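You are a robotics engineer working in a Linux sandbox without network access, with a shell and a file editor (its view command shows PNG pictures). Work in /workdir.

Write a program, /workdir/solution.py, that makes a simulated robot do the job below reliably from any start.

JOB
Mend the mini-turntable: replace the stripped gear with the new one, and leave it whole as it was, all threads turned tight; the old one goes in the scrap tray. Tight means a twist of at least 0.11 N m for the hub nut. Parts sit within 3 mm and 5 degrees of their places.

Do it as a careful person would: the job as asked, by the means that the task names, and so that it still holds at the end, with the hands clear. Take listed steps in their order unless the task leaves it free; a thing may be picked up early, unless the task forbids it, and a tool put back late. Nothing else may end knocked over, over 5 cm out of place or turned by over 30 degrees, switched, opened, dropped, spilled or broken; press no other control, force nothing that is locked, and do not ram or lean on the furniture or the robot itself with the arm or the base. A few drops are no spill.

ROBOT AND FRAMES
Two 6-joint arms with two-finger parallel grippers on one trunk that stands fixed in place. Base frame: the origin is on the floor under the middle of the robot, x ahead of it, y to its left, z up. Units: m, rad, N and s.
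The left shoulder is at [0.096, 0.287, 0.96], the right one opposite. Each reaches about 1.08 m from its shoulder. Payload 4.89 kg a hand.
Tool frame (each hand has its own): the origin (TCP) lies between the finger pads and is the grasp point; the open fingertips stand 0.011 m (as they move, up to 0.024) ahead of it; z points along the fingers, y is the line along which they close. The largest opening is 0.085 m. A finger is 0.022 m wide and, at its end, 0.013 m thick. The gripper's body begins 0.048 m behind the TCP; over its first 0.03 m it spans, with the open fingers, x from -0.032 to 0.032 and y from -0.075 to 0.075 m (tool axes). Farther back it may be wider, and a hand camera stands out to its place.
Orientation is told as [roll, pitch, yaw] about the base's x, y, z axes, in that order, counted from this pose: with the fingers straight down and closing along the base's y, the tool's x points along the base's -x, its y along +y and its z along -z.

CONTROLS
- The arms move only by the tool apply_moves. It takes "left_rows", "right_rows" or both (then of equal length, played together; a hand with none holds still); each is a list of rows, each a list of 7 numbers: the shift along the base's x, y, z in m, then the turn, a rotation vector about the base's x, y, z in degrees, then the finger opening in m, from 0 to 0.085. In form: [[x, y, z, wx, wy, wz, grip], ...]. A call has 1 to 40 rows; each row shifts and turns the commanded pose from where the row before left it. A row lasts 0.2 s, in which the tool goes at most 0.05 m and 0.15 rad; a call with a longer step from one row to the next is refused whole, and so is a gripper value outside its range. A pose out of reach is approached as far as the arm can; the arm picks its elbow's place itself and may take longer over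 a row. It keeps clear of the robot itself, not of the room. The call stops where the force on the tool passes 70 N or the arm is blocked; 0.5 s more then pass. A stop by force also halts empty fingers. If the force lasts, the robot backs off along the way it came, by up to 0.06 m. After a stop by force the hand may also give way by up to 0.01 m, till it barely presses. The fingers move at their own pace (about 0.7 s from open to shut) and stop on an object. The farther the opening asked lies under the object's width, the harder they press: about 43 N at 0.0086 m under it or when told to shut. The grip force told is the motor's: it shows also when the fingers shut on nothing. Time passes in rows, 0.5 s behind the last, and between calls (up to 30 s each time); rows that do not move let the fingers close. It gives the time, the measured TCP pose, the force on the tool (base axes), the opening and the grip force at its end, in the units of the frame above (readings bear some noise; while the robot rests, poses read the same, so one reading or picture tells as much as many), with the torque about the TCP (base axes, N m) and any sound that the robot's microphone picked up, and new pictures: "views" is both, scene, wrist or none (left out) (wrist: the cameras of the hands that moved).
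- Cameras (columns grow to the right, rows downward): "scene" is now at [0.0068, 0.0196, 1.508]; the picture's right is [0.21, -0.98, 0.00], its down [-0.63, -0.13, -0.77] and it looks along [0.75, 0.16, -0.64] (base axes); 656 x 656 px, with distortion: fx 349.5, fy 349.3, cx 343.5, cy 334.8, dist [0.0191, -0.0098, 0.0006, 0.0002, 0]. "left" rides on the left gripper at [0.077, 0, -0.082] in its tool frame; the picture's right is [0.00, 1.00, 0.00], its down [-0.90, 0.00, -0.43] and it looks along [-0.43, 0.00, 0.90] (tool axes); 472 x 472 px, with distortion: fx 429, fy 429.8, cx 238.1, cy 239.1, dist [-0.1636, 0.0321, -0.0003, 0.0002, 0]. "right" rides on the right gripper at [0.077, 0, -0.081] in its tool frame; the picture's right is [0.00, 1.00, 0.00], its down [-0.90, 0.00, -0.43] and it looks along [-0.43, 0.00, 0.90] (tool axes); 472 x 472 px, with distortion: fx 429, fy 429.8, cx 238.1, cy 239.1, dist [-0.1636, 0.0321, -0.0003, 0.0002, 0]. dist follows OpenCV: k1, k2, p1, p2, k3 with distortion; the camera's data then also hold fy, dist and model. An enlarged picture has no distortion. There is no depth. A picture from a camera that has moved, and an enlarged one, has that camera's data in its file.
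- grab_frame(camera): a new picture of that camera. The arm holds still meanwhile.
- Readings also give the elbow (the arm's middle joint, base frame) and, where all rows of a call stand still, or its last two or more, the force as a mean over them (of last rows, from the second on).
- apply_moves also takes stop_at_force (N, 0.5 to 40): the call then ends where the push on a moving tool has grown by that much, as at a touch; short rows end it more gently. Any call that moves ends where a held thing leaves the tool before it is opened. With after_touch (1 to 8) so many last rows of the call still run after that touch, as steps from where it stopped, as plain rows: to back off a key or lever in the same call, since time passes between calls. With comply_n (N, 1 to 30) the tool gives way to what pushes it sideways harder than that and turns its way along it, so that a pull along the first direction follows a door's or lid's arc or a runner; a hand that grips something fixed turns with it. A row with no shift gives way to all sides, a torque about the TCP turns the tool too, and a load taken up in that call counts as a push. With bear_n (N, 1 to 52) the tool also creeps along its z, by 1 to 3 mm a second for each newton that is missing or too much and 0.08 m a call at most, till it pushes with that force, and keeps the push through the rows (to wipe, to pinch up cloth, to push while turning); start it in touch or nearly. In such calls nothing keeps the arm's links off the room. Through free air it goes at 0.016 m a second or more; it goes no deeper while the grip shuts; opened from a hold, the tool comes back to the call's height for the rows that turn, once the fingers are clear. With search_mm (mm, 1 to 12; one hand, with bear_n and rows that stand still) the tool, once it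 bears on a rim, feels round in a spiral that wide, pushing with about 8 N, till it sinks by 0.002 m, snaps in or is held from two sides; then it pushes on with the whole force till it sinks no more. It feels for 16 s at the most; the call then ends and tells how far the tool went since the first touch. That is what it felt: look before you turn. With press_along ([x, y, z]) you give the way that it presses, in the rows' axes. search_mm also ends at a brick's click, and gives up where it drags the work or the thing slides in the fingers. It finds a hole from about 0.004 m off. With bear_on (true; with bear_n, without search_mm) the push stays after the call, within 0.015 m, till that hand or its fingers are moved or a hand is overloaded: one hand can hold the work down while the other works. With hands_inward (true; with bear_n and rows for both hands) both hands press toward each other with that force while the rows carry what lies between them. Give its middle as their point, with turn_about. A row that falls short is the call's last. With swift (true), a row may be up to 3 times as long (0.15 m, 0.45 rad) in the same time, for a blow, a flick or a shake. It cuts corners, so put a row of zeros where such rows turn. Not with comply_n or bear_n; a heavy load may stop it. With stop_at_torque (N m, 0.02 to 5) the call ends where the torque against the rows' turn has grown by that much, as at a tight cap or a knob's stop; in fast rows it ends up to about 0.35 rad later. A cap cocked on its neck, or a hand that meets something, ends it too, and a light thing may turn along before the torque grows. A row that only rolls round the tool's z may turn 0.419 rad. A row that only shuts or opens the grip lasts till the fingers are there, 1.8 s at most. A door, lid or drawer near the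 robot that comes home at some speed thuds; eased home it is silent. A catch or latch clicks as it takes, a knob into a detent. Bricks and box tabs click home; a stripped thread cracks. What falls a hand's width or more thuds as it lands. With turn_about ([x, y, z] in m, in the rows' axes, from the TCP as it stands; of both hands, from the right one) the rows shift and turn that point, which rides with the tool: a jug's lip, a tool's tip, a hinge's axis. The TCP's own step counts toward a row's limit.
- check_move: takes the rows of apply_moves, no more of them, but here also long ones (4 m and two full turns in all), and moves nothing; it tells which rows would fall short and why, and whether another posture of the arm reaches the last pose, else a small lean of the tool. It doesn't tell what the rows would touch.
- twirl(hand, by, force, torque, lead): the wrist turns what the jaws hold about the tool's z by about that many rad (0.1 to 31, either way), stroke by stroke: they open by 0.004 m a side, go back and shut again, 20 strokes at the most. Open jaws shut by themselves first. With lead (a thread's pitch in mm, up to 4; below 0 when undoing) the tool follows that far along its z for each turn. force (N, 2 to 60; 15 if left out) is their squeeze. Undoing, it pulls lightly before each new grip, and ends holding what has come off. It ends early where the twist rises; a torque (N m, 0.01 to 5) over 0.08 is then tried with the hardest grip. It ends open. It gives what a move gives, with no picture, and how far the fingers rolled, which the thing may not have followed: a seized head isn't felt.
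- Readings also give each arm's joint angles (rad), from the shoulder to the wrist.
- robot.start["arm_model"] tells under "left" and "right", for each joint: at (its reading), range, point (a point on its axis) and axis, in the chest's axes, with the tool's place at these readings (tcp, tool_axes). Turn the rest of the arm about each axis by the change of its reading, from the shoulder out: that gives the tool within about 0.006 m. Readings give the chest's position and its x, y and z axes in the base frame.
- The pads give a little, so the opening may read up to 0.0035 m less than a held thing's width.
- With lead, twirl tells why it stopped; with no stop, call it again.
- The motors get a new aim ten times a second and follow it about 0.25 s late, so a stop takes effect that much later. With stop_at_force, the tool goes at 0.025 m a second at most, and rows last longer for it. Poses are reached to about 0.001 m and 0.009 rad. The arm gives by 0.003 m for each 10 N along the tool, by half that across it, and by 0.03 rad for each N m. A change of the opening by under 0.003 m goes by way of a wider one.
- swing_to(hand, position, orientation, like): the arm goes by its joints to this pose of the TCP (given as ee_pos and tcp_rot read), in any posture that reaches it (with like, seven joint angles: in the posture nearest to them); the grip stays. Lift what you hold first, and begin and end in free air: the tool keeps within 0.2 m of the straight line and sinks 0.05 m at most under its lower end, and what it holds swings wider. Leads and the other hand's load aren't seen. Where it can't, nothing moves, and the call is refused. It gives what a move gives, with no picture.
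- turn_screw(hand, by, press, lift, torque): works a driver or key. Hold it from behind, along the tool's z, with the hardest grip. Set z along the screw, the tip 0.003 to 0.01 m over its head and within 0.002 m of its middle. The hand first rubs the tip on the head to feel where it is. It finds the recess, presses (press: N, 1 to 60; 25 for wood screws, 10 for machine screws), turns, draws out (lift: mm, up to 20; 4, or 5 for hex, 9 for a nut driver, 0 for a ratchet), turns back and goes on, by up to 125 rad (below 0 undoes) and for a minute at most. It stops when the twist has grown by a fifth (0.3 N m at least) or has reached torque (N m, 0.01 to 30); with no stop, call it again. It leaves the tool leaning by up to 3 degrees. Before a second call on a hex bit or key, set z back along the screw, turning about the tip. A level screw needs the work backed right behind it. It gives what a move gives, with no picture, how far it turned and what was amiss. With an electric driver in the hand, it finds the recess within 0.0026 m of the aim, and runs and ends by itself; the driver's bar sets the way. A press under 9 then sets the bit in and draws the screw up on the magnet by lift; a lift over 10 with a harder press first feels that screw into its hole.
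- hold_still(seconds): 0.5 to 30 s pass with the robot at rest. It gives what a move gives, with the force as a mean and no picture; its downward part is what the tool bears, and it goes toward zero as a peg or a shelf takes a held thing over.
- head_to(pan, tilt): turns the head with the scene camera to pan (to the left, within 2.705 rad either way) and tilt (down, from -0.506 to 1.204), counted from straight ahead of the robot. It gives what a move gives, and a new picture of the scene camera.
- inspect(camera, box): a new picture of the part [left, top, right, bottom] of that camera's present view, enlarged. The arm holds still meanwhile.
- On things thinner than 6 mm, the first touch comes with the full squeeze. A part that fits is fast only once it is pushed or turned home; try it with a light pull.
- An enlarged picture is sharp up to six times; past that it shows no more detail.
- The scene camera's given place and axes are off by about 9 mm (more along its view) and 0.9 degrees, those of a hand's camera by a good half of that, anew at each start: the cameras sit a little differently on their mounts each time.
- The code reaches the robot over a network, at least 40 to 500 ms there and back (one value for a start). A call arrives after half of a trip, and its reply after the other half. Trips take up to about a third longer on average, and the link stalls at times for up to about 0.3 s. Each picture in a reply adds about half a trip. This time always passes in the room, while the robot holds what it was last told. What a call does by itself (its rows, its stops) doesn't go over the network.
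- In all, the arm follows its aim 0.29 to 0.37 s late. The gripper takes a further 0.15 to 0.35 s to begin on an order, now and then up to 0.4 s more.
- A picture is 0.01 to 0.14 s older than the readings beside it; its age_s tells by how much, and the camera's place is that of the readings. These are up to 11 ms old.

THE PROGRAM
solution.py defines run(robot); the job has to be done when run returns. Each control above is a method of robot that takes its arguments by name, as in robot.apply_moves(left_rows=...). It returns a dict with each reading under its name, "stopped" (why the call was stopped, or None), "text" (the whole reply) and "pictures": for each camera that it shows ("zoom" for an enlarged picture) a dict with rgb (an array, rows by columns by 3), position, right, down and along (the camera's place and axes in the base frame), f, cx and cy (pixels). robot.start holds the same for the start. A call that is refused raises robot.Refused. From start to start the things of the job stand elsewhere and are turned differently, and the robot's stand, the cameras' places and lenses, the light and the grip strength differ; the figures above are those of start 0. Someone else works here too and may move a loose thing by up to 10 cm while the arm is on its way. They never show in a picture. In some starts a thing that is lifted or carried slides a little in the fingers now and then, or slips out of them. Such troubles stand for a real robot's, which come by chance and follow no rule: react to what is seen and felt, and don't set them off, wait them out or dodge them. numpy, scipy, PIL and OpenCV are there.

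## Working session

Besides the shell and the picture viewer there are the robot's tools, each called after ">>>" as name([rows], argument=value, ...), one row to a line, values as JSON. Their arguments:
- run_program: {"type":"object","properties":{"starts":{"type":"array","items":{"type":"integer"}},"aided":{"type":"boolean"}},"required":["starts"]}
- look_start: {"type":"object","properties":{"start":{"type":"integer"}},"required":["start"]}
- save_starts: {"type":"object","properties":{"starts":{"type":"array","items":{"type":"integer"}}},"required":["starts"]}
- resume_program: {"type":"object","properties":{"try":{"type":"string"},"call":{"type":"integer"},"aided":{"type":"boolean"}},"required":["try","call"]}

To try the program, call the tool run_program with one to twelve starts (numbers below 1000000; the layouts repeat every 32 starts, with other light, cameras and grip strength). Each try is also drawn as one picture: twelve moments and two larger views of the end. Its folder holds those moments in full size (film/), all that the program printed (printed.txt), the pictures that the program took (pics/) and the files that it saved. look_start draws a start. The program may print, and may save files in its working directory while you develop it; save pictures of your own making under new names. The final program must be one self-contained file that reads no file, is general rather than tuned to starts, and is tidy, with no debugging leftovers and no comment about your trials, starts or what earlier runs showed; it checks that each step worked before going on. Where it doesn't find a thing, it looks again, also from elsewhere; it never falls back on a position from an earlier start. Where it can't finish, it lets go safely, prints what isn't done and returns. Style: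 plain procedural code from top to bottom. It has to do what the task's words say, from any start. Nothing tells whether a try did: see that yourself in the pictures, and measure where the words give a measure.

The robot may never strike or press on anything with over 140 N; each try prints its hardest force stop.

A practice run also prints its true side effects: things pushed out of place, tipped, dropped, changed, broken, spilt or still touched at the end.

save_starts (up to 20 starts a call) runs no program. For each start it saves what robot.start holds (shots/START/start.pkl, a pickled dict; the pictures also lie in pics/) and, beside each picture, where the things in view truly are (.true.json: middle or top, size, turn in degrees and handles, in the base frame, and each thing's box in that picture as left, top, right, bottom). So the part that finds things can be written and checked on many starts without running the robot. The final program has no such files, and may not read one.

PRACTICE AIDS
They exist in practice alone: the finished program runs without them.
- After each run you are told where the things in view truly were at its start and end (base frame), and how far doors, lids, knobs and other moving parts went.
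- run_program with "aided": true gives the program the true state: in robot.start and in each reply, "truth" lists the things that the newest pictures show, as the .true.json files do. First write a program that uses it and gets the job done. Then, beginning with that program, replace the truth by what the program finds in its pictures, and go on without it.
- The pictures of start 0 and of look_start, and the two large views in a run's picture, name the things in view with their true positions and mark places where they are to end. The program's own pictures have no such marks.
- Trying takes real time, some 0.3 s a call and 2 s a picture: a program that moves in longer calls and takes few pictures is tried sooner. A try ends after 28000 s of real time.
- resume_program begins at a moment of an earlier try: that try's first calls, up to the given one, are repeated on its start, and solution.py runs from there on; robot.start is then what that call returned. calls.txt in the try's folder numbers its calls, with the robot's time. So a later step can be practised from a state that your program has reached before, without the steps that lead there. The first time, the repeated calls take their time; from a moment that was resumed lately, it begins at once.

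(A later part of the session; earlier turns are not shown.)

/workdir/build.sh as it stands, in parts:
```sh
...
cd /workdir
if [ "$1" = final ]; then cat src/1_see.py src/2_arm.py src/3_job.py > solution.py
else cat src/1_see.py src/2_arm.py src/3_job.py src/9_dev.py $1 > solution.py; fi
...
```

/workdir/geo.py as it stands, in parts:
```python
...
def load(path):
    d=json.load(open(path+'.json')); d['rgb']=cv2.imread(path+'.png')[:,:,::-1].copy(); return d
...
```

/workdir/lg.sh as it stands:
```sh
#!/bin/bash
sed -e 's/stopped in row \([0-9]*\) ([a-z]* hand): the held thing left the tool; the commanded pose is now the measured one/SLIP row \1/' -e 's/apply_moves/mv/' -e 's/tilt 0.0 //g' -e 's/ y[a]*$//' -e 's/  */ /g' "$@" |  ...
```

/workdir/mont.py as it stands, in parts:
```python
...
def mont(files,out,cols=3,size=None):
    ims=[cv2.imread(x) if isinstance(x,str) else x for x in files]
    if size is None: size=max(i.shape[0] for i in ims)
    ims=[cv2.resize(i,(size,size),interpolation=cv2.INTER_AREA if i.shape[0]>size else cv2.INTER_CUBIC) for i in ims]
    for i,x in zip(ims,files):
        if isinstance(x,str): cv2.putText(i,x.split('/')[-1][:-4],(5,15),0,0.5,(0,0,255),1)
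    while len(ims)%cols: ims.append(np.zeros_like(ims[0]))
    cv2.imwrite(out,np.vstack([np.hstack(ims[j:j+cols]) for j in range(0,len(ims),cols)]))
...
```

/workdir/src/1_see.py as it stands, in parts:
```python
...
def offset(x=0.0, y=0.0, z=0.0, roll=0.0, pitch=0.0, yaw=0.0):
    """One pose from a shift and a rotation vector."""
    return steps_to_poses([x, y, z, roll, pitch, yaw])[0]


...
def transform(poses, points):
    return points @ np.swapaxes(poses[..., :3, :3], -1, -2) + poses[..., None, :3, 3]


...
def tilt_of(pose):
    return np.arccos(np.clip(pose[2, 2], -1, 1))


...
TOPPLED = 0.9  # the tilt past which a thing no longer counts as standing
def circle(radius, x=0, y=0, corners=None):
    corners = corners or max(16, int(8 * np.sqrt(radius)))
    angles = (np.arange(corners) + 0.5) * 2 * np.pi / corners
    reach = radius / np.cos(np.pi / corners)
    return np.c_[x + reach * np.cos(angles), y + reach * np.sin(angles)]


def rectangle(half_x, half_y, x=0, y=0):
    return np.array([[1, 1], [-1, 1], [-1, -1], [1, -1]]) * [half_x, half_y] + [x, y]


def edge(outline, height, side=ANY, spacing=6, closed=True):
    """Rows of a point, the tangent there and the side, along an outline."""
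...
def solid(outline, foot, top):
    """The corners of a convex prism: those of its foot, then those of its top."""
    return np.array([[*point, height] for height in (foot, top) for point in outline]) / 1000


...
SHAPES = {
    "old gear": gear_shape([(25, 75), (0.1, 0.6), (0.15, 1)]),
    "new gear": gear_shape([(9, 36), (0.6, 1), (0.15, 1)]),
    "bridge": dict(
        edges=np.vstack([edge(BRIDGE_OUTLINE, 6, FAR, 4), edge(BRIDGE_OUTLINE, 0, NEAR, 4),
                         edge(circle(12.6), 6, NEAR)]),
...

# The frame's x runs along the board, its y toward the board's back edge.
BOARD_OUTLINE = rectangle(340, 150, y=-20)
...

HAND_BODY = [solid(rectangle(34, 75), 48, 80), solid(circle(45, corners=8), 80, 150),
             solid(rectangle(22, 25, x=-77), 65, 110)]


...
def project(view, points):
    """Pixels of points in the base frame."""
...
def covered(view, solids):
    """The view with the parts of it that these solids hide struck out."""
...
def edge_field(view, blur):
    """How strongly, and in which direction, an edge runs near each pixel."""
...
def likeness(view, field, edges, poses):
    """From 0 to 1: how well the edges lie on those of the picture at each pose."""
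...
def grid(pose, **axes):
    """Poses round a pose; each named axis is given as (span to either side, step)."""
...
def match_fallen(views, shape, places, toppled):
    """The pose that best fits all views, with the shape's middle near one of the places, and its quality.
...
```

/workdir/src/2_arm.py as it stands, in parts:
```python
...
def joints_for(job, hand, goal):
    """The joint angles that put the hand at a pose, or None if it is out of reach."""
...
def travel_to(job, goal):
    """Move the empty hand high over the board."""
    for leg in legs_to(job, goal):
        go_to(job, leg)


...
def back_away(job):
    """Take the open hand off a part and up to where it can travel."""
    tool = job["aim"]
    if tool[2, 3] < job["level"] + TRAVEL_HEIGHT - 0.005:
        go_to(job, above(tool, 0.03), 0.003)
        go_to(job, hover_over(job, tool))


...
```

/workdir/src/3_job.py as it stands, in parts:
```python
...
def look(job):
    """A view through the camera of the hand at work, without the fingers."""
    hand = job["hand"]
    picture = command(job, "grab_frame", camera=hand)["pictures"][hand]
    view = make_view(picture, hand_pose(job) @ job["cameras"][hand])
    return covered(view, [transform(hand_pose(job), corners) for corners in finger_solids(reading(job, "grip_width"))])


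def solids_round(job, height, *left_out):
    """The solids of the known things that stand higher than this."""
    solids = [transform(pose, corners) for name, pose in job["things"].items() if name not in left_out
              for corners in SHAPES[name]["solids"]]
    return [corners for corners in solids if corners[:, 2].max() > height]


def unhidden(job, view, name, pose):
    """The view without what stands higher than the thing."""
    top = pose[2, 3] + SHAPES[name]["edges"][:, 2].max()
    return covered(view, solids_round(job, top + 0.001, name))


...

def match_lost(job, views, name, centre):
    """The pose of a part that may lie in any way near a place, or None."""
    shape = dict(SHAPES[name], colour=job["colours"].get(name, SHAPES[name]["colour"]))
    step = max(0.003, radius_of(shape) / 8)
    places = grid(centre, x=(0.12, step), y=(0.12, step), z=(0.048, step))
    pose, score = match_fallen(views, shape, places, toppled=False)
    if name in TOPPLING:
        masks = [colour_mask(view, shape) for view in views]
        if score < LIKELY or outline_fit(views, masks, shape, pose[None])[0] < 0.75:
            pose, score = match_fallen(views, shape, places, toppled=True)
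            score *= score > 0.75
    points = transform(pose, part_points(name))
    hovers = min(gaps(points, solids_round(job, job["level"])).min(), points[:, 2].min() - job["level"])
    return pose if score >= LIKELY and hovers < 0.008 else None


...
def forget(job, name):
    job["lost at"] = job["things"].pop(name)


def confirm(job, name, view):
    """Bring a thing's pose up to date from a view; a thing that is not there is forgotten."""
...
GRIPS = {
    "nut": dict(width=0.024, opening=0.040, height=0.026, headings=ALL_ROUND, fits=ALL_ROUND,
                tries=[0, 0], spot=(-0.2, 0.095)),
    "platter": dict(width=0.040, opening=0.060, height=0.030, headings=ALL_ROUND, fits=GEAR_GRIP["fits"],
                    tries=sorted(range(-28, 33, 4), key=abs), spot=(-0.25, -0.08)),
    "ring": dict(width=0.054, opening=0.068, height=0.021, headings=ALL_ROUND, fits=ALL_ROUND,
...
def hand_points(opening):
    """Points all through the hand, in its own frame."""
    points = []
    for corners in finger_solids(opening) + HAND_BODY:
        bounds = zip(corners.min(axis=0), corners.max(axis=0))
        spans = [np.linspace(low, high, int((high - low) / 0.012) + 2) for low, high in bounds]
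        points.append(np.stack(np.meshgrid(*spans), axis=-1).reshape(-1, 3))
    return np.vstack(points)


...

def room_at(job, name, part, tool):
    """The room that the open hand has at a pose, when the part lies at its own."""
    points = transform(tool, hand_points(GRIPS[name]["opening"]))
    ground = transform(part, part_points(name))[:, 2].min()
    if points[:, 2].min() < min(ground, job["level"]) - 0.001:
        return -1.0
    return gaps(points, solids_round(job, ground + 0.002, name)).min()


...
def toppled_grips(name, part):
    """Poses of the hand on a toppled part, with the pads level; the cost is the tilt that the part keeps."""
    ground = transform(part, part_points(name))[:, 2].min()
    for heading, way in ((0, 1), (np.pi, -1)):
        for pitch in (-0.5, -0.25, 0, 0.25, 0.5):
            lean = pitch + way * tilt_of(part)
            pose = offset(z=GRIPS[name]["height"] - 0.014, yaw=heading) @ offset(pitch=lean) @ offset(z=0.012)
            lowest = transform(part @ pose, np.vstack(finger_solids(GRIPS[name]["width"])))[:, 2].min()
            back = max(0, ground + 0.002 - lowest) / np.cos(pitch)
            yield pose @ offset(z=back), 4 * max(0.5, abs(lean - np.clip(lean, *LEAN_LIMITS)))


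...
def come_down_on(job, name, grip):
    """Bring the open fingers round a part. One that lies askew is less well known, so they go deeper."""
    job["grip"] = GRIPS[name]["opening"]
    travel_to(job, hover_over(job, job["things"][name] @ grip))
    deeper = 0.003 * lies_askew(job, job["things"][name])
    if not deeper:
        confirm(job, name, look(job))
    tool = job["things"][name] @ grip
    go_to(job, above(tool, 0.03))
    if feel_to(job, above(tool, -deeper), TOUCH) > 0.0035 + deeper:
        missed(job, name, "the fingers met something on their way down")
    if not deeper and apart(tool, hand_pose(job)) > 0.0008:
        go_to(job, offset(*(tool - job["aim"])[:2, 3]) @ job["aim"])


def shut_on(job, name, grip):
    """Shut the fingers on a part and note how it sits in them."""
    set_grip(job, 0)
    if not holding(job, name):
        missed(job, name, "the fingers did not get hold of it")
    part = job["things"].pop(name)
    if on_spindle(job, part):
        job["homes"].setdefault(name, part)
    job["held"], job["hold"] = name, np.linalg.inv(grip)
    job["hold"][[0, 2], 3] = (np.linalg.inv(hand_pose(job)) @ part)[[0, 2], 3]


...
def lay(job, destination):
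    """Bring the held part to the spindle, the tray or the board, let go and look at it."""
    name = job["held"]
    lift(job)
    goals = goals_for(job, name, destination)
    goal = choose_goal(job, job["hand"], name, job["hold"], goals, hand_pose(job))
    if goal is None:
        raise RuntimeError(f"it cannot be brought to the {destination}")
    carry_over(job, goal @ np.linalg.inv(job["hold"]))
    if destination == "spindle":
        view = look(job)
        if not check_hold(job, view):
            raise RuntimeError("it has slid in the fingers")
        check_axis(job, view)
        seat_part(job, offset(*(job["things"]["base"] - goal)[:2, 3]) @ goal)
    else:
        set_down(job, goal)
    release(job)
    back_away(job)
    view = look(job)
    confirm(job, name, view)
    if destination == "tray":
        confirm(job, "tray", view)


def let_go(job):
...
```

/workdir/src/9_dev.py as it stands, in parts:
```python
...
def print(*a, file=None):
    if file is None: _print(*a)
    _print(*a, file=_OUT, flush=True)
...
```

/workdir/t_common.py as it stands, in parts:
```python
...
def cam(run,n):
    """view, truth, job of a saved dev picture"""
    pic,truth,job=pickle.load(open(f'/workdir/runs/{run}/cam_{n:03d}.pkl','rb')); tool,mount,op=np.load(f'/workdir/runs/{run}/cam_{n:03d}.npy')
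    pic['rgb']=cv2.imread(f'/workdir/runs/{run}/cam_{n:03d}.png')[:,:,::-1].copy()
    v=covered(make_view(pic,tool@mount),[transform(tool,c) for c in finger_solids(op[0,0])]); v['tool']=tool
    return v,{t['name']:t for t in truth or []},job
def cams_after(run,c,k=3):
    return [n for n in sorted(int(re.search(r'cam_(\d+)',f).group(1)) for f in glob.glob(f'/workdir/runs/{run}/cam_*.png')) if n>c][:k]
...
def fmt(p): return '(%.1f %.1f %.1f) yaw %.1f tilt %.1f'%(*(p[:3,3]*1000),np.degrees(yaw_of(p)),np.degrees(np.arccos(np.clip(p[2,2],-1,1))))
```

```bash
cd /workdir && ./lg.sh runs/023_start13/log.txt | tail -75; echo ======; ./lg.sh runs/023_start4/log.txt | tail -40
```

```text
[1 1s] board (768.5 141.6 765.0) yaw -45.0 q[0.37, 0.84, 0.38, 0.57, 0.38]
[17 43s] calibrated left (760.4 158.8 765.2) yaw -45.0 [-77.2 5.6 78.6] q[0.92, 0.93, 0.93, 0.89, 0.92] TRUE [0.76, 0.159] foot 0.837 yaw -45.0 tilt 0
[22 52s] search new gear (888.0 62.0 765.2) yaw -22.9 q[0.0, 0.92, 0.72, 0.3, 0.55] TRUE [0.888, 0.062] foot 0.765 yaw 37.0 tilt 0
[22 52s] search tray (954.7 -35.4 765.2) yaw -45.1 q[] TRUE [0.955, -0.036] foot 0.765 yaw -45.0 tilt 0
[24 58s] confirm new gear True (888.1 62.0 765.2) yaw -22.9 q[0.66] TRUE [0.888, 0.062] foot 0.765 yaw 37.0 tilt 0
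[27 65s] shut left (886.2 63.6 803.4) yaw -52.6 tilt 11.5 w 19.9 32.6
[30 76s] mv (665.8 67.7 803.7) yaw -15.1 tilt 11.4 w 19.9 TOUCH [0.1, -0.8, 0.7] aim (665.6 68.0 828.0)
[30 76s] release (668.0 67.0 765.5) yaw 14.9 tilt 0.1 [0.1, -0.8, 0.7]
[34 81s] confirm new gear True (668.4 66.8 765.2) yaw 14.8 q[0.7] TRUE [0.668, 0.067] foot 0.765 yaw 75.0 tilt 0
cannot topple
[34 81s] CARRY new gear board
cannot topple
[34 81s] CARRY new gear board
[34 81s] UNDO
[36 85s] axis (760.2 159.0 765.2) yaw -45.1 q[0.92] TRUE [0.76, 0.159] foot 0.765 yaw -45.0 tilt 0
[36 85s] confirm nut True (760.2 159.1 837.2) yaw -45.1 q[0.91] TRUE [0.76, 0.159] foot 0.837 yaw -45.0 tilt 0
[40 155s] twirl (760.1 159.2 865.4) yaw 139.5 tilt 0.4 w 35.8 -12.235 None [0.1, -0.3, -0.3] aim (760.2 159.3 863.2)
[42 229s] twirl (760.1 159.1 867.6) yaw 61.8 tilt 0.4 w 35.8 -13.998 None [0.3, 0.0, 0.1] aim (760.1 159.1 865.2)
[44 286s] twirl (760.0 159.1 875.4) yaw 139.1 tilt 0.3 w 24.0 -12.217 it has come off its thread and is still held [-0.2, -0.6, -0.4] aim (760.2 159.2 867.5)
[45 288s] shut left (760.0 159.1 875.3) yaw 139.1 tilt 0.3 w 24.0 32.7
[45 288s] CARRY nut board
[48 298s] mv (686.7 366.8 792.0) yaw 135.2 tilt 0.2 w 24.0 TOUCH [0.4, 0.1, -0.6] aim (686.3 367.2 816.3)
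[48 298s] release (686.8 366.8 766.1) yaw 135.2 tilt 0.2 [0.4, 0.1, -0.6]
[52 304s] confirm nut True (686.8 366.7 765.2) yaw 135.2 q[0.89] TRUE [0.687, 0.367] foot 0.765 yaw -15.0 tilt 0
[54 308s] confirm nut True (687.0 366.8 765.2) yaw 135.2 q[0.91] TRUE [0.687, 0.367] foot 0.765 yaw -15.0 tilt 0
[57 316s] shut left (684.4 377.0 788.2) yaw 105.3 tilt 60.2 w 23.7 32.1
[60 325s] release (678.3 398.8 779.7) yaw 135.1 tilt 86.1 [-0.3, 1.2, 0.2]
TOPPLED nut ; it slipped out
[63 330s] CARRY nut board
[63 330s] FALLEN nut (678.3 398.8 765.2) yaw 135.1 tilt 0.0
 any way (681.7 387.2 766.7) yaw 12.0 tilt 15.7 0.39 
 any way (678.7 397.2 775.2) yaw 159.3 tilt 75.6 0.88 
[70 348s] found nut (678.7 397.2 775.2) yaw 101.9 tilt 75.6 TRUE [0.68, 0.392] foot 0.761 yaw 15.0 tilt 90
[74 383s] shut left (680.9 386.0 788.9) yaw 102.1 tilt 0.1 w 23.7 32.9
[77 392s] mv (683.8 377.6 786.3) yaw 105.0 tilt 61.0 w 23.7 TOUCH [-0.3, 0.5, 0.4] aim (683.6 377.2 810.9)
[77 392s] release (685.5 371.4 769.7) yaw 105.0 tilt 14.6 [-0.3, 0.5, 0.4]
[81 398s] confirm nut True (685.0 374.4 765.2) yaw 105.0 q[0.92] TRUE [0.684, 0.375] foot 0.765 yaw -17.0 tilt 0
[83 401s] confirm nut True (684.6 375.0 765.2) yaw 105.0 q[0.91] TRUE [0.684, 0.375] foot 0.765 yaw -17.0 tilt 0
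[86 409s] shut left (682.6 385.1 788.3) yaw 104.9 tilt 60.1 w 23.6 32.5
[89 418s] release (676.3 406.0 779.4) yaw 105.4 tilt 85.9 [-0.9, 1.0, 2.7]
TOPPLED nut ; it slipped out
[92 424s] CARRY nut board
[92 424s] FALLEN nut (676.3 406.0 765.2) yaw 105.4 tilt 0.0
 any way (678.5 399.6 766.6) yaw 34.3 tilt 8.9 0.4 
 any way (677.4 404.2 774.5) yaw 76.0 tilt 75.5 0.89 
[99 441s] found nut (677.4 404.2 774.5) yaw 105.7 tilt 75.5 TRUE [0.679, 0.399] foot 0.76 yaw 15.0 tilt 90
[102 471s] mv (680.3 392.5 787.5) yaw 105.8 tilt 0.1 w 40.1 TOUCH [0.1, -0.2, 0.3] aim (680.6 393.2 819.2)
[103 473s] shut left (680.2 392.4 789.1) yaw 105.8 tilt 0.1 w 23.4 33.0
[106 482s] mv (683.2 377.9 786.3) yaw 105.0 tilt 60.6 w 23.4 TOUCH [-0.7, 0.9, -0.2] aim (683.5 378.0 810.8)
[106 482s] release (685.0 371.3 768.6) yaw 105.0 tilt 14.9 [-0.7, 0.9, -0.2]
[110 488s] confirm nut True (684.4 375.7 765.2) yaw 105.0 q[0.91] TRUE [0.684, 0.375] foot 0.765 yaw -18.0 tilt 0
[112 491s] confirm nut True (683.8 375.4 765.2) yaw 105.0 q[0.88] TRUE [0.684, 0.375] foot 0.765 yaw -18.0 tilt 0
[115 499s] shut left (686.7 385.9 788.7) yaw 75.1 tilt 60.2 w 24.0 32.7
[118 508s] release (692.7 407.8 779.0) yaw 105.1 tilt 86.2 [-0.4, -0.5, -0.1]
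TOPPLED nut ; it slipped out
[121 514s] FALLEN nut (692.7 407.8 765.2) yaw 105.1 tilt 0.0
 any way (691.0 394.5 769.0) yaw -10.8 tilt 16.4 0.46 
 any way (695.0 405.6 774.4) yaw 119.4 tilt 74.7 0.88 
[128 530s] found nut (695.0 405.6 774.4) yaw 76.0 tilt 74.7 TRUE [0.694, 0.4] foot 0.762 yaw -15.0 tilt 90
[131 561s] mv (695.4 407.9 789.4) yaw -103.9 tilt 14.4 w 39.9 TOUCH [-0.7, 0.1, 0.7] aim (695.6 407.5 819.7)
[132 563s] shut left (695.4 408.4 791.0) yaw -103.9 tilt 14.5 w 23.9 32.4
[135 573s] release (684.9 358.8 767.5) yaw -105.0 tilt 30.3 [-0.7, -0.5, 2.3]
[139 579s] confirm nut True (685.1 358.6 765.2) yaw -105.0 q[0.81] TRUE [0.685, 0.36] foot 0.765 yaw 5.0 tilt 180
FLIPPED; it slipped out
[139 579s] CARRY nut board
[139 579s] FALLEN nut (685.1 358.6 765.2) yaw -105.0 tilt 0.0
 any way (682.7 360.7 765.1) yaw -25.2 tilt 10.5 0.86 
[146 598s] found nut (682.7 360.7 765.1) yaw -105.0 tilt 10.5 TRUE [0.685, 0.36] foot 0.765 yaw 5.0 tilt 180
[149 622s] mv (687.6 360.5 789.8) yaw -14.9 tilt 10.3 w 39.4 TOUCH [-0.4, -0.4, 0.9] aim (688.1 360.6 820.5)
[150 624s] shut left (688.1 361.0 791.1) yaw -14.8 tilt 10.2 w 24.4 32.8
[153 632s] mv (686.8 367.2 792.3) yaw -14.9 tilt 0.3 w 24.4 TOUCH [0.6, -0.5, -0.8] aim (686.8 367.2 816.8)
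[153 632s] release (686.3 367.2 765.8) yaw -104.9 tilt 0.3 [0.6, -0.5, -0.8]
[157 637s] confirm nut True (687.7 366.9 765.2) yaw -104.9 q[0.87] TRUE [0.689, 0.366] foot 0.765 yaw 3.0 tilt 180
real 649 s, cpu 100 s, calls 159
======
[1 1s] board (602.6 -416.7 765.0) yaw -89.3 q[0.76, 0.27, 0.42, 0.29, 0.71]
[17 34s] calibrated right (600.0 -425.1 765.1) yaw -89.3 [-74.7 3.9 83. ] q[0.93, 0.92, 0.93, 0.91, 0.93] TRUE [0.6, -0.425] foot 0.837 yaw -90.0 tilt 0
[22 42s] search new gear (479.0 -527.0 765.1) yaw -69.7 q[0.0, 0.89, 0.53, 0.57, 0.54] TRUE [0.479, -0.527] foot 0.765 yaw 170.0 tilt 0
[22 42s] search tray (593.1 -585.3 765.1) yaw -170.4 q[] TRUE [0.595, -0.585] foot 0.765 yaw 10.0 tilt 0
[24 46s] confirm new gear True (478.8 -527.1 765.1) yaw -70.1 q[0.58] TRUE [0.479, -0.527] foot 0.765 yaw 170.0 tilt 0
[27 52s] shut right (479.0 -527.5 800.8) yaw 19.7 tilt 0.2 w 19.6 34.6
[30 60s] mv (470.0 -424.8 800.7) yaw 29.8 tilt 0.2 w 19.6 TOUCH [-0.6, 0.3, 0.9] aim (469.7 -424.6 825.8) 
[30 60s] release (469.9 -424.9 765.0) yaw -60.2 tilt 0.2 [-0.6, 0.3, 0.9]
[34 65s] confirm new gear True (470.0 -424.5 765.1) yaw -59.5 q[0.63] TRUE [0.47, -0.425] foot 0.765 yaw -180.0 tilt 0
cannot topple
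[34 65s] CARRY new gear board
cannot topple
[34 65s] CARRY new gear board
[34 65s] UNDO
[36 68s] axis (599.9 -425.2 765.1) yaw -90.1 q[0.84] TRUE [0.6, -0.425] foot 0.765 yaw -90.0 tilt 0
[36 68s] confirm nut True (600.0 -425.1 837.1) yaw -90.1 q[0.89] TRUE [0.6, -0.425] foot 0.837 yaw -90.0 tilt 0
[40 136s] twirl (600.0 -424.9 866.4) yaw 139.4 tilt 0.6 w 36.0 -11.886 None [0.2, -1.3, -0.3] aim (600.1 -424.9 863.2) 
[42 209s] twirl (599.9 -425.7 867.8) yaw 81.6 tilt 0.5 w 35.6 -13.998 None [-0.3, 0.0, 0.7] aim (600.0 -425.0 864.8) 
[44 265s] twirl (599.9 -426.0 874.4) yaw 139.0 tilt 0.6 w 24.2 -11.868 it has come off its thread and is still held [1.4, -0.2, 0.2] aim (599.8 -424.5 866.7) 
[45 266s] shut right (599.9 -426.0 874.4) yaw 139.0 tilt 0.6 w 24.2 34.7
[45 266s] CARRY nut board
[48 275s] mv (693.9 -226.0 791.4) yaw 149.8 tilt 0.2 w 24.2 TOUCH [-0.9, -0.1, 0.6] aim (695.3 -225.5 816.5) 
[48 275s] release (693.8 -226.0 765.4) yaw 149.8 tilt 0.2 [-0.9, -0.1, 0.6]
[52 280s] confirm nut True (693.5 -226.1 765.1) yaw 149.8 q[0.92] TRUE [0.693, -0.226] foot 0.765 yaw -74.0 tilt 0
[56 291s] confirm nut True (693.3 -225.4 765.1) yaw 149.8 q[0.92] TRUE [0.693, -0.226] foot 0.765 yaw -74.0 tilt 0
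[58 296s] mv (680.9 -235.8 822.7) yaw -149.8 tilt 60.4 w 40.4 stopped in row 5 (right hand): the arm was blocked (forearm on something outside); the commanded pose is now
Not done: the fingers met something on their way down
real 315 s, cpu 15 s, calls 62
```

```bash
cd /workdir && cat lastcams.py mont.py t_common.py && ls runs/023_start13 | grep png | tr '\n' ' '
```

```text
import sys,glob,re
from mont import mont
# usage: out run:call ...   -> the three pictures after that call
fs=[]
for a in sys.argv[2:]:
    d,c=a.split(':'); c=int(c)
    fs+=[f for f in sorted(glob.glob(f'runs/{d}/cam_*.png')) if int(re.search(r'cam_(\d+)',f).group(1))>c][:3]
mont(fs,sys.argv[1],6,300)
import cv2,sys,numpy as np
def mont(files,out,cols=3,size=None):
    ims=[cv2.imread(x) if isinstance(x,str) else x for x in files]
    if size is None: size=max(i.shape[0] for i in ims)
    ims=[cv2.resize(i,(size,size),interpolation=cv2.INTER_AREA if i.shape[0]>size else cv2.INTER_CUBIC) for i in ims]
    for i,x in zip(ims,files):
        if isinstance(x,str): cv2.putText(i,x.split('/')[-1][:-4],(5,15),0,0.5,(0,0,255),1)
    while len(ims)%cols: ims.append(np.zeros_like(ims[0]))
    cv2.imwrite(out,np.vstack([np.hstack(ims[j:j+cols]) for j in range(0,len(ims),cols)]))
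if __name__=='__main__':
    mont(sys.argv[4:],sys.argv[1],int(sys.argv[2]),int(sys.argv[3]))
import json,time,glob,pickle,sys,os,re
for _f in ('1_see','2_arm','3_job'): exec(open('/workdir/src/%s.py'%_f).read())
from mont import mont
def cam(run,n):
    """view, truth, job of a saved dev picture"""
    pic,truth,job=pickle.load(open(f'/workdir/runs/{run}/cam_{n:03d}.pkl','rb')); tool,mount,op=np.load(f'/workdir/runs/{run}/cam_{n:03d}.npy')
    pic['rgb']=cv2.imread(f'/workdir/runs/{run}/cam_{n:03d}.png')[:,:,::-1].copy()
    v=covered(make_view(pic,tool@mount),[transform(tool,c) for c in finger_solids(op[0,0])]); v['tool']=tool
    return v,{t['name']:t for t in truth or []},job
def cams_after(run,c,k=3):
    return [n for n in sorted(int(re.search(r'cam_(\d+)',f).group(1)) for f in glob.glob(f'/workdir/runs/{run}/cam_*.png')) if n>c][:k]
def show(v,items,z=2,text=''):
    im=np.uint8(v['smooth'][:,:,::-1]*(0.65+0.35*v['clear'][...,None])); im[...,2]+=np.uint8(30*(1-v['clear']))
    im=cv2.resize(im,None,fx=z,fy=z,interpolation=cv2.INTER_CUBIC)
    for sh,pose in items:
        for c in sh['solids']:
            cv2.polylines(im,[cv2.convexHull(np.int32((project(v,transform(pose,c))+.5)*z))],True,(255,0,255),1)
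    cv2.putText(im,text,(5,25),0,0.8,(0,0,255),2)
    return im
def fmt(p): return '(%.1f %.1f %.1f) yaw %.1f tilt %.1f'%(*(p[:3,3]*1000),np.degrees(yaw_of(p)),np.degrees(np.arccos(np.clip(p[2,2],-1,1))))
cam_005.png cam_007.png cam_009.png cam_011.png cam_013.png cam_015.png cam_017.png cam_019.png cam_022.png cam_024.png cam_034.png cam_036.png cam_052.png cam_054.png cam_066.png cam_068.png cam_070.png cam_081.png cam_083.png cam_095.png cam_097.png cam_099.png cam_110.png cam_112.png cam_124.png cam_126.png cam_128.png cam_139.png cam_142.png cam_144.png cam_146.png cam_157.png film.png 
```

```bash
cd /workdir && cat > t_nutflip.py <<'EOF'
from t_common import *
ims=[]
for n in (52,110,124,126,128,139,142,144,146,157):
    v,t,job=cam('023_start13',n)
    c=t['hub nut'].get('centre') or t['hub nut'].get('top')
    p=project(v,np.array([c[0],c[1],0.772]))
    im=cv2.imread(f'runs/023_start13/cam_{n:03d}.png')
    x,y=np.int32(p); im=cv2.copyMakeBorder(im,50,50,50,50,0)[y+5:y+95,x+5:x+95]
    im=cv2.resize(im,None,fx=3.5,fy=3.5,interpolation=cv2.INTER_CUBIC); cv2.putText(im,str(n),(5,20),0,.7,(0,0,255),2); ims.append(im)
mont(ims,'v/nutflip.png',5,315)
EOF
python3 t_nutflip.py
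```

```text
(no output)
```

View /workdir/v/nutflip.png

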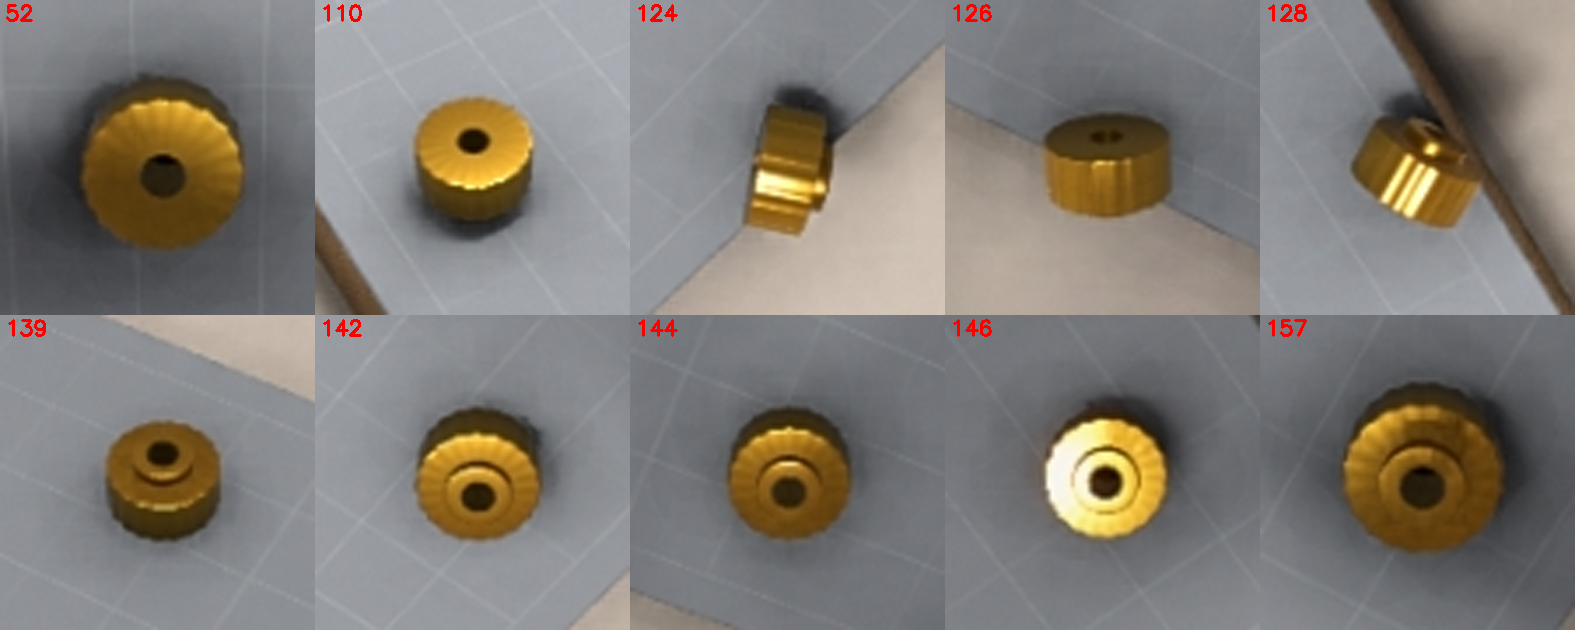

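```bash
cd /workdir && ls runs/023_start4 runs/023_start4/film | head -80; tail -8 runs/023_start4/calls.txt | cut -c1-400; cat runs/023_start4/printed.txt
```

```text
runs/023_start4:
calls.txt
cam_005.npy
cam_005.pkl
cam_005.png
cam_007.npy
cam_007.pkl
cam_007.png
cam_009.npy
cam_009.pkl
cam_009.png
cam_011.npy
cam_011.pkl
cam_011.png
cam_013.npy
cam_013.pkl
cam_013.png
cam_015.npy
cam_015.pkl
cam_015.png
cam_017.npy
cam_017.pkl
cam_017.png
cam_019.npy
cam_019.pkl
cam_019.png
cam_022.npy
cam_022.pkl
cam_022.png
cam_024.npy
cam_024.pkl
cam_024.png
cam_034.npy
cam_034.pkl
cam_034.png
cam_036.npy
cam_036.pkl
cam_036.png
cam_052.npy
cam_052.pkl
cam_052.png
cam_056.npy
cam_056.pkl
cam_056.png
film
film.png
log.txt
pics
printed.txt
solution.py
state_034_new_gear_board.pkl
state_034_undo.pkl
state_045_nut_board.pkl

runs/023_start4/film:
00_0s.png
01_10s.png
02_16s.png
03_32s.png
04_38s.png
05_52s.png
06_58s.png
07_70s.png
08_136s.png
09_265s.png
10_280s.png
11_306s.png
55 291.3 s apply_moves
56 291.4 s grab_frame
57 293.6 s apply_moves
58 295.9 s apply_moves
59 297.4 s apply_moves
60 298.6 s apply_moves
61 300.2 s apply_moves
62 305.7 s apply_moves
cannot topple
cannot topple
Not done: the fingers met something on their way down
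real 315 s, cpu 15 s, calls 62
```

View /workdir/runs/023_start4/film.png

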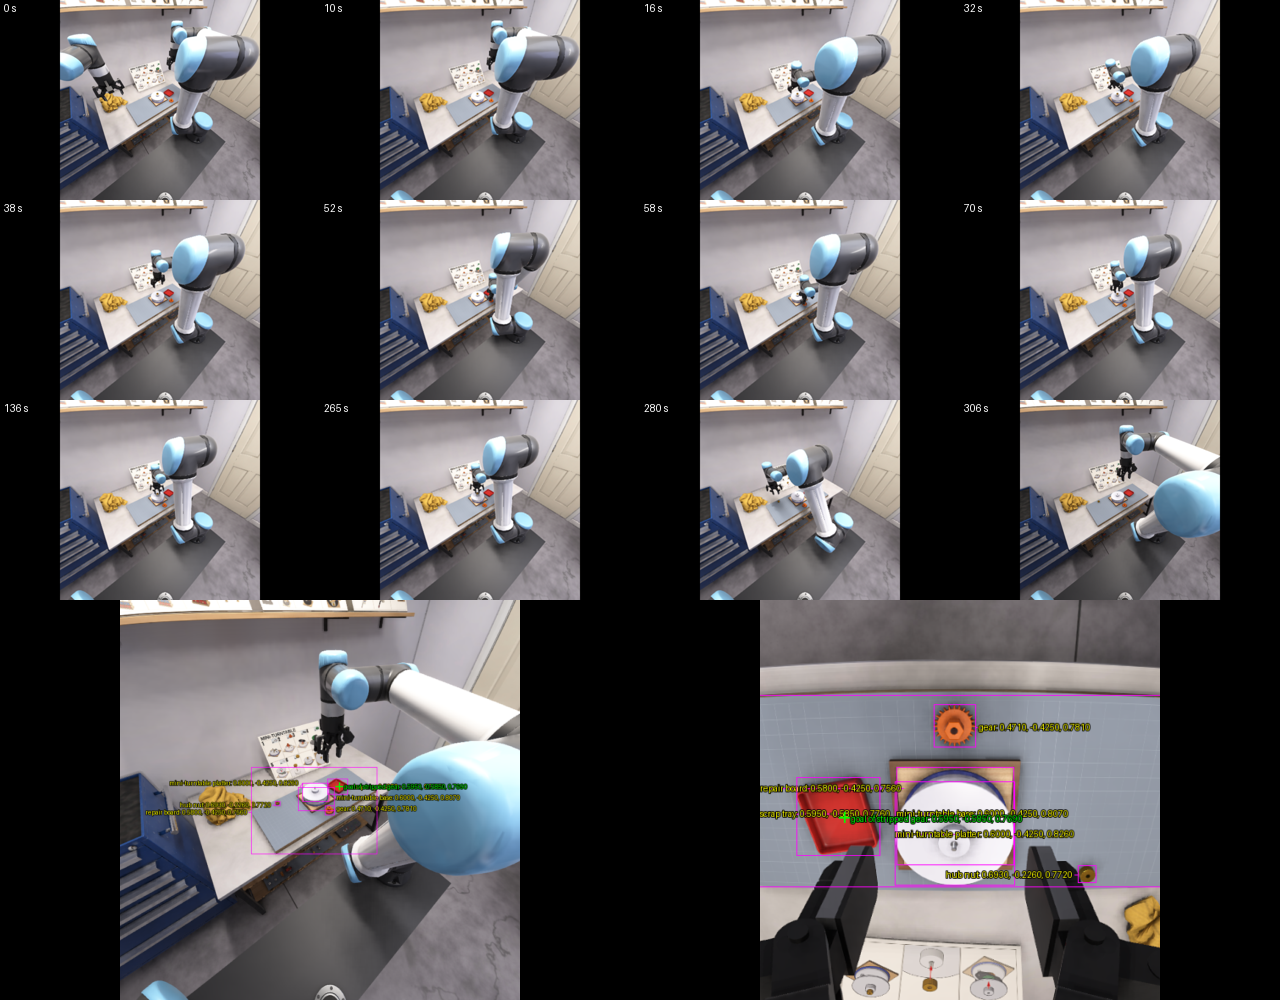

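```bash
cd /workdir && cat t_plan.py && cat > t_wrist.py <<'EOF'
from t_common import *
job=pickle.load(open('runs/023_start4/state_045_nut_board.pkl','rb'))
def chain_points(job,hand,angles):
    arm=job['arms'][hand]; points,axes,at=(np.array(arm[k]) for k in ('point','axis','at'))
    chain=np.eye(4); out=[]
    for point,axis,turn in zip(points,axes,angles-at):
        out.append(np.r_[transform(job['chest']@chain,point[None])[0], chain[:3,:3]@axis])
        link=np.eye(4); link[:3,:3]=cv2.Rodrigues(axis*turn)[0]; link[:3,3]=point-link[:3,:3]@point; chain=chain@link
    return np.array(out)
np.set_printoptions(precision=3,suppress=True)
for k in ('at','range','point','axis','tcp'): print(k,np.array(job['arms']['right'][k]))
for lean in (0,0.4,0.75,1.05):
    tool=offset(.6809,-.2358,.8227,yaw=np.radians(-149.8))@offset(pitch=lean)
    a=joints_for(job,'right',tool); print(lean,a); print(chain_points(job,'right',a))
EOF
python3 t_wrist.py
```

```text
from t_common import *
class R: pass
for i in range(32):
    r=R(); r.start=pickle.load(open(f'shots/{i}/start.pkl','rb')); T={}
    for c in ('scene','left','right'):
        for t in json.load(open(f'shots/{i}/pics/000_{c}.true.json'))['things']: T[t['name']]=t
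    P=lambda n,z=0.765:offset(*(T[n].get('centre') or T[n].get('top'))[:2],z,yaw=np.radians(T[n]['yaw']))
    job=new_job(r); f=P('mini-turntable platter'); th=job['things']; t0=time.time()
    job['main']=min(HANDS,key=lambda h:apart(arm_root(job,h),f))
    th.update(frame=f,base=f.copy(),tray=P('scrap tray')); th['new gear']=P('gear'); th.update({n:raised(f,SEATS[n]) for n in STACK})
    job['homes']={n:f for n in SEATS}
    out=[]
    def sim(n,d):
        for k in range(3):
            stop=d; c=choose_grip(job,n,d)
            if c is None: stop='board'; c=choose_grip(job,n,stop)
            if c is None: out.append(f'{n}: FAIL'); return
            g=choose_goal(job,c[0],n,np.linalg.inv(c[1]),goals_for(job,n,stop),th[n]@c[1])
            if tilt_of(c[1])>0 or stop!=d: out.append('%s>%s %s %.2f h%d room%d'%(n[:3],stop[:4],c[0][0],step_between(np.eye(4),offset(yaw=-yaw_of(c[1]))@c[1])[4],np.degrees(yaw_of(th[n]@c[1])),1000*room_at(job,n,th[n],th[n]@c[1])))
            p0=th.pop(n); job['hand']=c[0]; job['held']=n; job['hold']=np.linalg.inv(c[1]); job['aim']=raised(p0@c[1],carrying_rise(job,p0@c[1]))
            job['readings'][c[0]+'_joint angles']=joints_for(job,c[0],job['aim']); tool=g@c[1]
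            legs=legs_to(job,raised(tool,carrying_rise(job,tool)))
            if len(legs)>1: out.append('LEGS(%s)'%n)
            if stop=='board' and n in STACK[:4] and np.linalg.norm((np.linalg.inv(f)@g)[:2,3]-GRIPS[n]['spot'])>0.001: out.append('%s at %s'%(n,np.round((np.linalg.inv(f)@g)[:2,3],3)))
            job['held']=None
            th[n]=g
            if stop==d: return
        out.append(f'{n}: LOOP')
    for n in STACK[:4]: sim(n,'board')
    if i==0: print({n:np.round((np.linalg.inv(f)@th[n])[:2,3],3) for n in STACK})
    sim('old gear','tray')
    for n in ('new gear','bridge','ring','platter','nut'): sim(n,'spindle')
    print(i,' | '.join(out),'%.0fs'%(time.time()-t0))
at [-0.595 -0.049  0.     1.641  1.595  1.57  -0.595]
range [[-2.967  2.967]
 [-1.658  1.955]
 [ 0.     0.   ]
 [ 0.035  2.862]
 [-1.152  4.765]
 [-2.967  2.967]
 [-3.054  3.054]]
point [[ 0.06  -0.42   0.   ]
 [ 0.137 -0.306  0.   ]
 [ 0.137 -0.306  0.   ]
 [ 0.047 -0.403  0.424]
 [ 0.371 -0.622  0.416]
 [ 0.443 -0.517  0.416]
 [ 0.525 -0.573  0.316]]
axis [[ 0.     0.     1.   ]
 [ 0.561  0.828  0.   ]
 [ 0.     0.     0.   ]
 [ 0.561  0.828  0.   ]
 [-0.561 -0.828  0.   ]
 [-0.828  0.561 -0.002]
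 [ 0.002 -0.001 -1.   ]]
tcp [ 0.526 -0.573  0.174]
0 [0.08  0.579 0.    1.686 2.266 1.571 2.695]
[[ 0.06  -0.42   0.96   0.     0.     1.   ]
 [ 0.049 -0.283  0.96  -0.08   0.997  0.   ]
 [ 0.049 -0.283  0.96   0.     0.     0.   ]
 [ 0.291 -0.395  1.316 -0.08   0.997  0.   ]
 [ 0.591 -0.37   1.065  0.08  -0.997  0.   ]
 [ 0.581 -0.244  1.065 -0.997 -0.08   0.   ]
 [ 0.681 -0.236  0.965  0.    -0.    -1.   ]]
0.4 [0.006 0.528 0.    1.979 2.859 1.375 2.655]
[[ 0.06  -0.42   0.96   0.     0.     1.   ]
 [ 0.059 -0.282  0.96  -0.006  1.     0.   ]
 [ 0.059 -0.282  0.96   0.     0.     0.   ]
 [ 0.274 -0.412  1.327 -0.006  1.    -0.   ]
 [ 0.506 -0.411  1.011  0.006 -1.     0.   ]
 [ 0.506 -0.284  1.011 -0.939 -0.005 -0.344]
 [ 0.633 -0.264  0.954  0.337  0.196 -0.921]]
0.75 [-0.069  0.627  0.     2.145  3.428  1.178  2.681]
[[ 0.06  -0.42   0.96   0.     0.     1.   ]
 [ 0.069 -0.282  0.96   0.069  0.998  0.   ]
 [ 0.069 -0.282  0.96   0.     0.     0.   ]
 [ 0.309 -0.43   1.304  0.069  0.998  0.   ]
 [ 0.451 -0.44   0.939 -0.069 -0.998 -0.   ]
 [ 0.459 -0.313  0.939 -0.79   0.054 -0.611]
 [ 0.597 -0.284  0.927  0.589  0.343 -0.732]]
1.05 [-0.127  0.82   0.     2.177  3.941  1.014  2.777]
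[[ 0.06  -0.42   0.96   0.     0.     1.   ]
 [ 0.078 -0.283  0.96   0.127  0.992  0.   ]
 [ 0.078 -0.283  0.96   0.     0.     0.   ]
 [ 0.369 -0.453  1.25   0.127  0.992 -0.   ]
 [ 0.425 -0.46   0.862 -0.127 -0.992  0.   ]
 [ 0.441 -0.334  0.862 -0.581  0.074 -0.81 ]
 [ 0.574 -0.298  0.893  0.75   0.436 -0.498]]
```

```bash
cd /workdir && cp -r src src_bak2 && python3 - <<'EOF'
import re
def sub(path, old, new, n=1):
    s=open(path).read(); assert s.count(old)>=1, old; assert n is None or s.count(old)==n, (s.count(old), old); open(path,'w').write(s.replace(old,new))
S,A,J='src/1_see.py','src/2_arm.py','src/3_job.py'
sub(S,'''HAND_BODY = [solid(rectangle(34, 75), 48, 80), solid(circle(45, corners=8), 80, 150),
             solid(rectangle(22, 25, x=-77), 65, 110)]
''','''# The gripper's body, its camera, and the wrist, which hangs low where the hand leans far.
HAND_BODY = [solid(rectangle(34, 75), 48, 80), solid(circle(45, corners=8), 80, 150),
             solid(rectangle(22, 25, x=-77), 65, 110), solid(rectangle(20, 190, x=120), 210, 280)]
''')
sub(S,'''# The frame's x runs along''','''NUT_NECK = edge(circle(6, corners=24), 12)  # it shows only where the nut lies upside down

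# The frame's x runs along''')
sub(J,'''np.linspace(low, high, int((high - low) / 0.012) + 2) for''','''np.linspace(low, high, min(14, int((high - low) / 0.012) + 2)) for''')
sub(J,'''            score *= score > 0.75
''','''            score *= score > 0.75
    if name == "nut" and tilt_of(pose) < TOPPLED and shows_neck(views, pose):
        pose = pose @ offset(z=top_of(name), pitch=np.pi)
''')
sub(J,'''def match_lost(job, views, name, centre):''','''def top_of(name):
    return SHAPES[name]["edges"][:, 2].max()


def shows_neck(views, nut):
    near = grid(nut, x=(0.001, 0.0005), y=(0.001, 0.0005))
    return np.median([likeness(view, edge_field(view, 0.8), NUT_NECK, near).max() for view in views]) > 0.5


def match_lost(job, views, name, centre):''')
sub(J,'''    top = pose[2, 3] + SHAPES[name]["edges"][:, 2].max()
    return covered(view, solids_round(job, top + 0.001, name))''','''    return covered(view, solids_round(job, pose[2, 3] + top_of(name) + 0.001, name))''')
sub(J,'''def room_at(job, name, part, tool):
    """The room that the open hand has at a pose, when the part lies at its own."""
    points = transform(tool, hand_points(GRIPS[name]["opening"]))''','''def opening_for(name, part):
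    """The opening to come down with; it must pass the whole of a toppled gear."""
    return 0.062 if tilt_of(part) > TOPPLED else GRIPS[name]["opening"]


def room_at(job, name, part, tool):
    """The room that the open hand has at a pose, when the part lies at its own."""
    points = transform(tool, hand_points(opening_for(name, part)))''')
sub(J,'''        for pitch in (-0.5, -0.25, 0, 0.25, 0.5):
            lean = pitch + way * tilt_of(part)
            pose = offset(z=GRIPS[name]["height"] - 0.014, yaw=heading)''','''        for pitch in np.arange(-0.5, 1.01, 0.25):
            lean = pitch + way * tilt_of(part)
            pose = offset(z=top_of(name) - 0.004, yaw=heading)''')
sub(J,'''    job["grip"] = GRIPS[name]["opening"]
    travel_to(job, hover_over''','''    job["grip"] = opening_for(name, job["things"][name])
    travel_to(job, hover_over''')
sub(J,'''    job["held"], job["hold"] = name, np.linalg.inv(grip)
''','''    job["held"], job["hold"], job["toppled"] = name, np.linalg.inv(grip), tilt_of(part) > TOPPLED
''')
sub(J,'''    back_away(job)
    view = look(job)
    confirm(job, name, view)
''','''    back_away(job)
    if job["toppled"]:
        forget(job, name)
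        return
    view = look(job)
    confirm(job, name, view)
''')
sub(J,'''    """Bring the held part to the spindle, the tray or the board, let go and look at it."""''','''    """Bring the held part to the spindle, the tray or the board, let go and look at it.

    A part that was found toppled may settle in any way, so it is to be looked for afresh.
    """''')
EOF
cat > t_neck.py <<'EOF'
from t_common import *
for c,true in ((63,'side'),(92,'side'),(121,'side'),(139,'flipped')):
    ns=cams_after('023_start13',c); vs=[cam('023_start13',n) for n in ns]; job=vs[0][2]; views=[v[0] for v in vs]
    centre=offset(*job['lost at'][:2,3],job['level']+0.035)
    p=match_lost(job,views,'nut',centre); print(true,fmt(p))
    p0,sc=match_fallen(views,dict(SHAPES['nut'],colour=job['colours']['nut']),grid(centre,x=(.12,.003),y=(.12,.003),z=(.048,.003)),False)
    near = grid(p0, x=(0.001, 0.0005), y=(0.001, 0.0005))
    print('  ',fmt(p0),round(sc,2),[round(float(likeness(v, edge_field(v, 0.8), NUT_NECK, near).max()),2) for v in views])
# upright nuts: every logged confirm picture
vals=[]
for f in sorted(glob.glob('runs/02[0-3]_*/log.txt')):
    run=f.split('/')[1]
    for l in open(f):
        m=re.match(r'\[(\d+) .*confirm nut True \((\S+) (\S+) (\S+)\).*tilt (\d+)$',l.strip())
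        if m and float(m[4])<770 and os.path.exists(f'runs/{run}/cam_{int(m[1]):03d}.pkl'):
            v=cam(run,int(m[1]))[0]; p=offset(*[float(m[k])/1000 for k in (2,3,4)])
            near = grid(p, x=(0.001, 0.0005), y=(0.001, 0.0005))
            vals.append((int(m[5]),round(float(likeness(v, edge_field(v, 0.8), NUT_NECK, near).max()),2)))
print(sorted(vals))
EOF
python3 t_neck.py
```

```text
side (678.7 397.2 775.2) yaw 159.3 tilt 75.6
   (681.7 387.2 766.7) yaw 12.0 tilt 15.7 0.39 [0.4, 0.15, 0.28]
side (677.4 404.2 774.5) yaw 76.0 tilt 75.5
   (678.5 399.6 766.6) yaw 34.3 tilt 8.9 0.4 [0.33, 0.39, 0.11]
side (695.0 405.6 774.4) yaw 119.4 tilt 74.7
   (691.0 394.5 769.0) yaw -10.8 tilt 16.4 0.46 [0.36, 0.07, 0.43]
flipped (685.2 360.4 778.8) yaw 12.3 tilt 169.5
   (682.7 360.7 765.1) yaw -25.2 tilt 10.5 0.86 [0.76, 0.74, 0.71]
[(0, 0.13), (0, 0.13), (0, 0.13), (0, 0.13), (0, 0.14), (0, 0.14), (0, 0.16), (0, 0.17), (0, 0.18), (0, 0.2), (0, 0.2), (0, 0.21), (0, 0.21), (0, 0.22), (0, 0.22), (0, 0.23), (0, 0.23), (0, 0.23), (0, 0.23), (0, 0.23), (0, 0.24), (0, 0.24), (0, 0.25), (0, 0.25), (0, 0.25), (0, 0.26), (0, 0.26), (0, 0.26), (0, 0.27), (0, 0.27), (0, 0.27), (0, 0.28), (0, 0.28), (0, 0.28), (0, 0.28), (0, 0.28), (0, 0.29), (0, 0.3), (0, 0.3), (0, 0.31), (0, 0.31), (0, 0.31), (0, 0.32), (0, 0.32), (0, 0.33), (0, 0.33), (0, 0.33), (0, 0.34), (0, 0.34), (0, 0.36), (0, 0.38), (0, 0.39), (0, 0.42), (0, 0.42), (0, 0.44), (0, 0.44), (90, -0.08), (90, 0.04), (90, 0.07), (90, 0.14), (90, 0.21), (180, 0.6), (180, 0.65)]
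```

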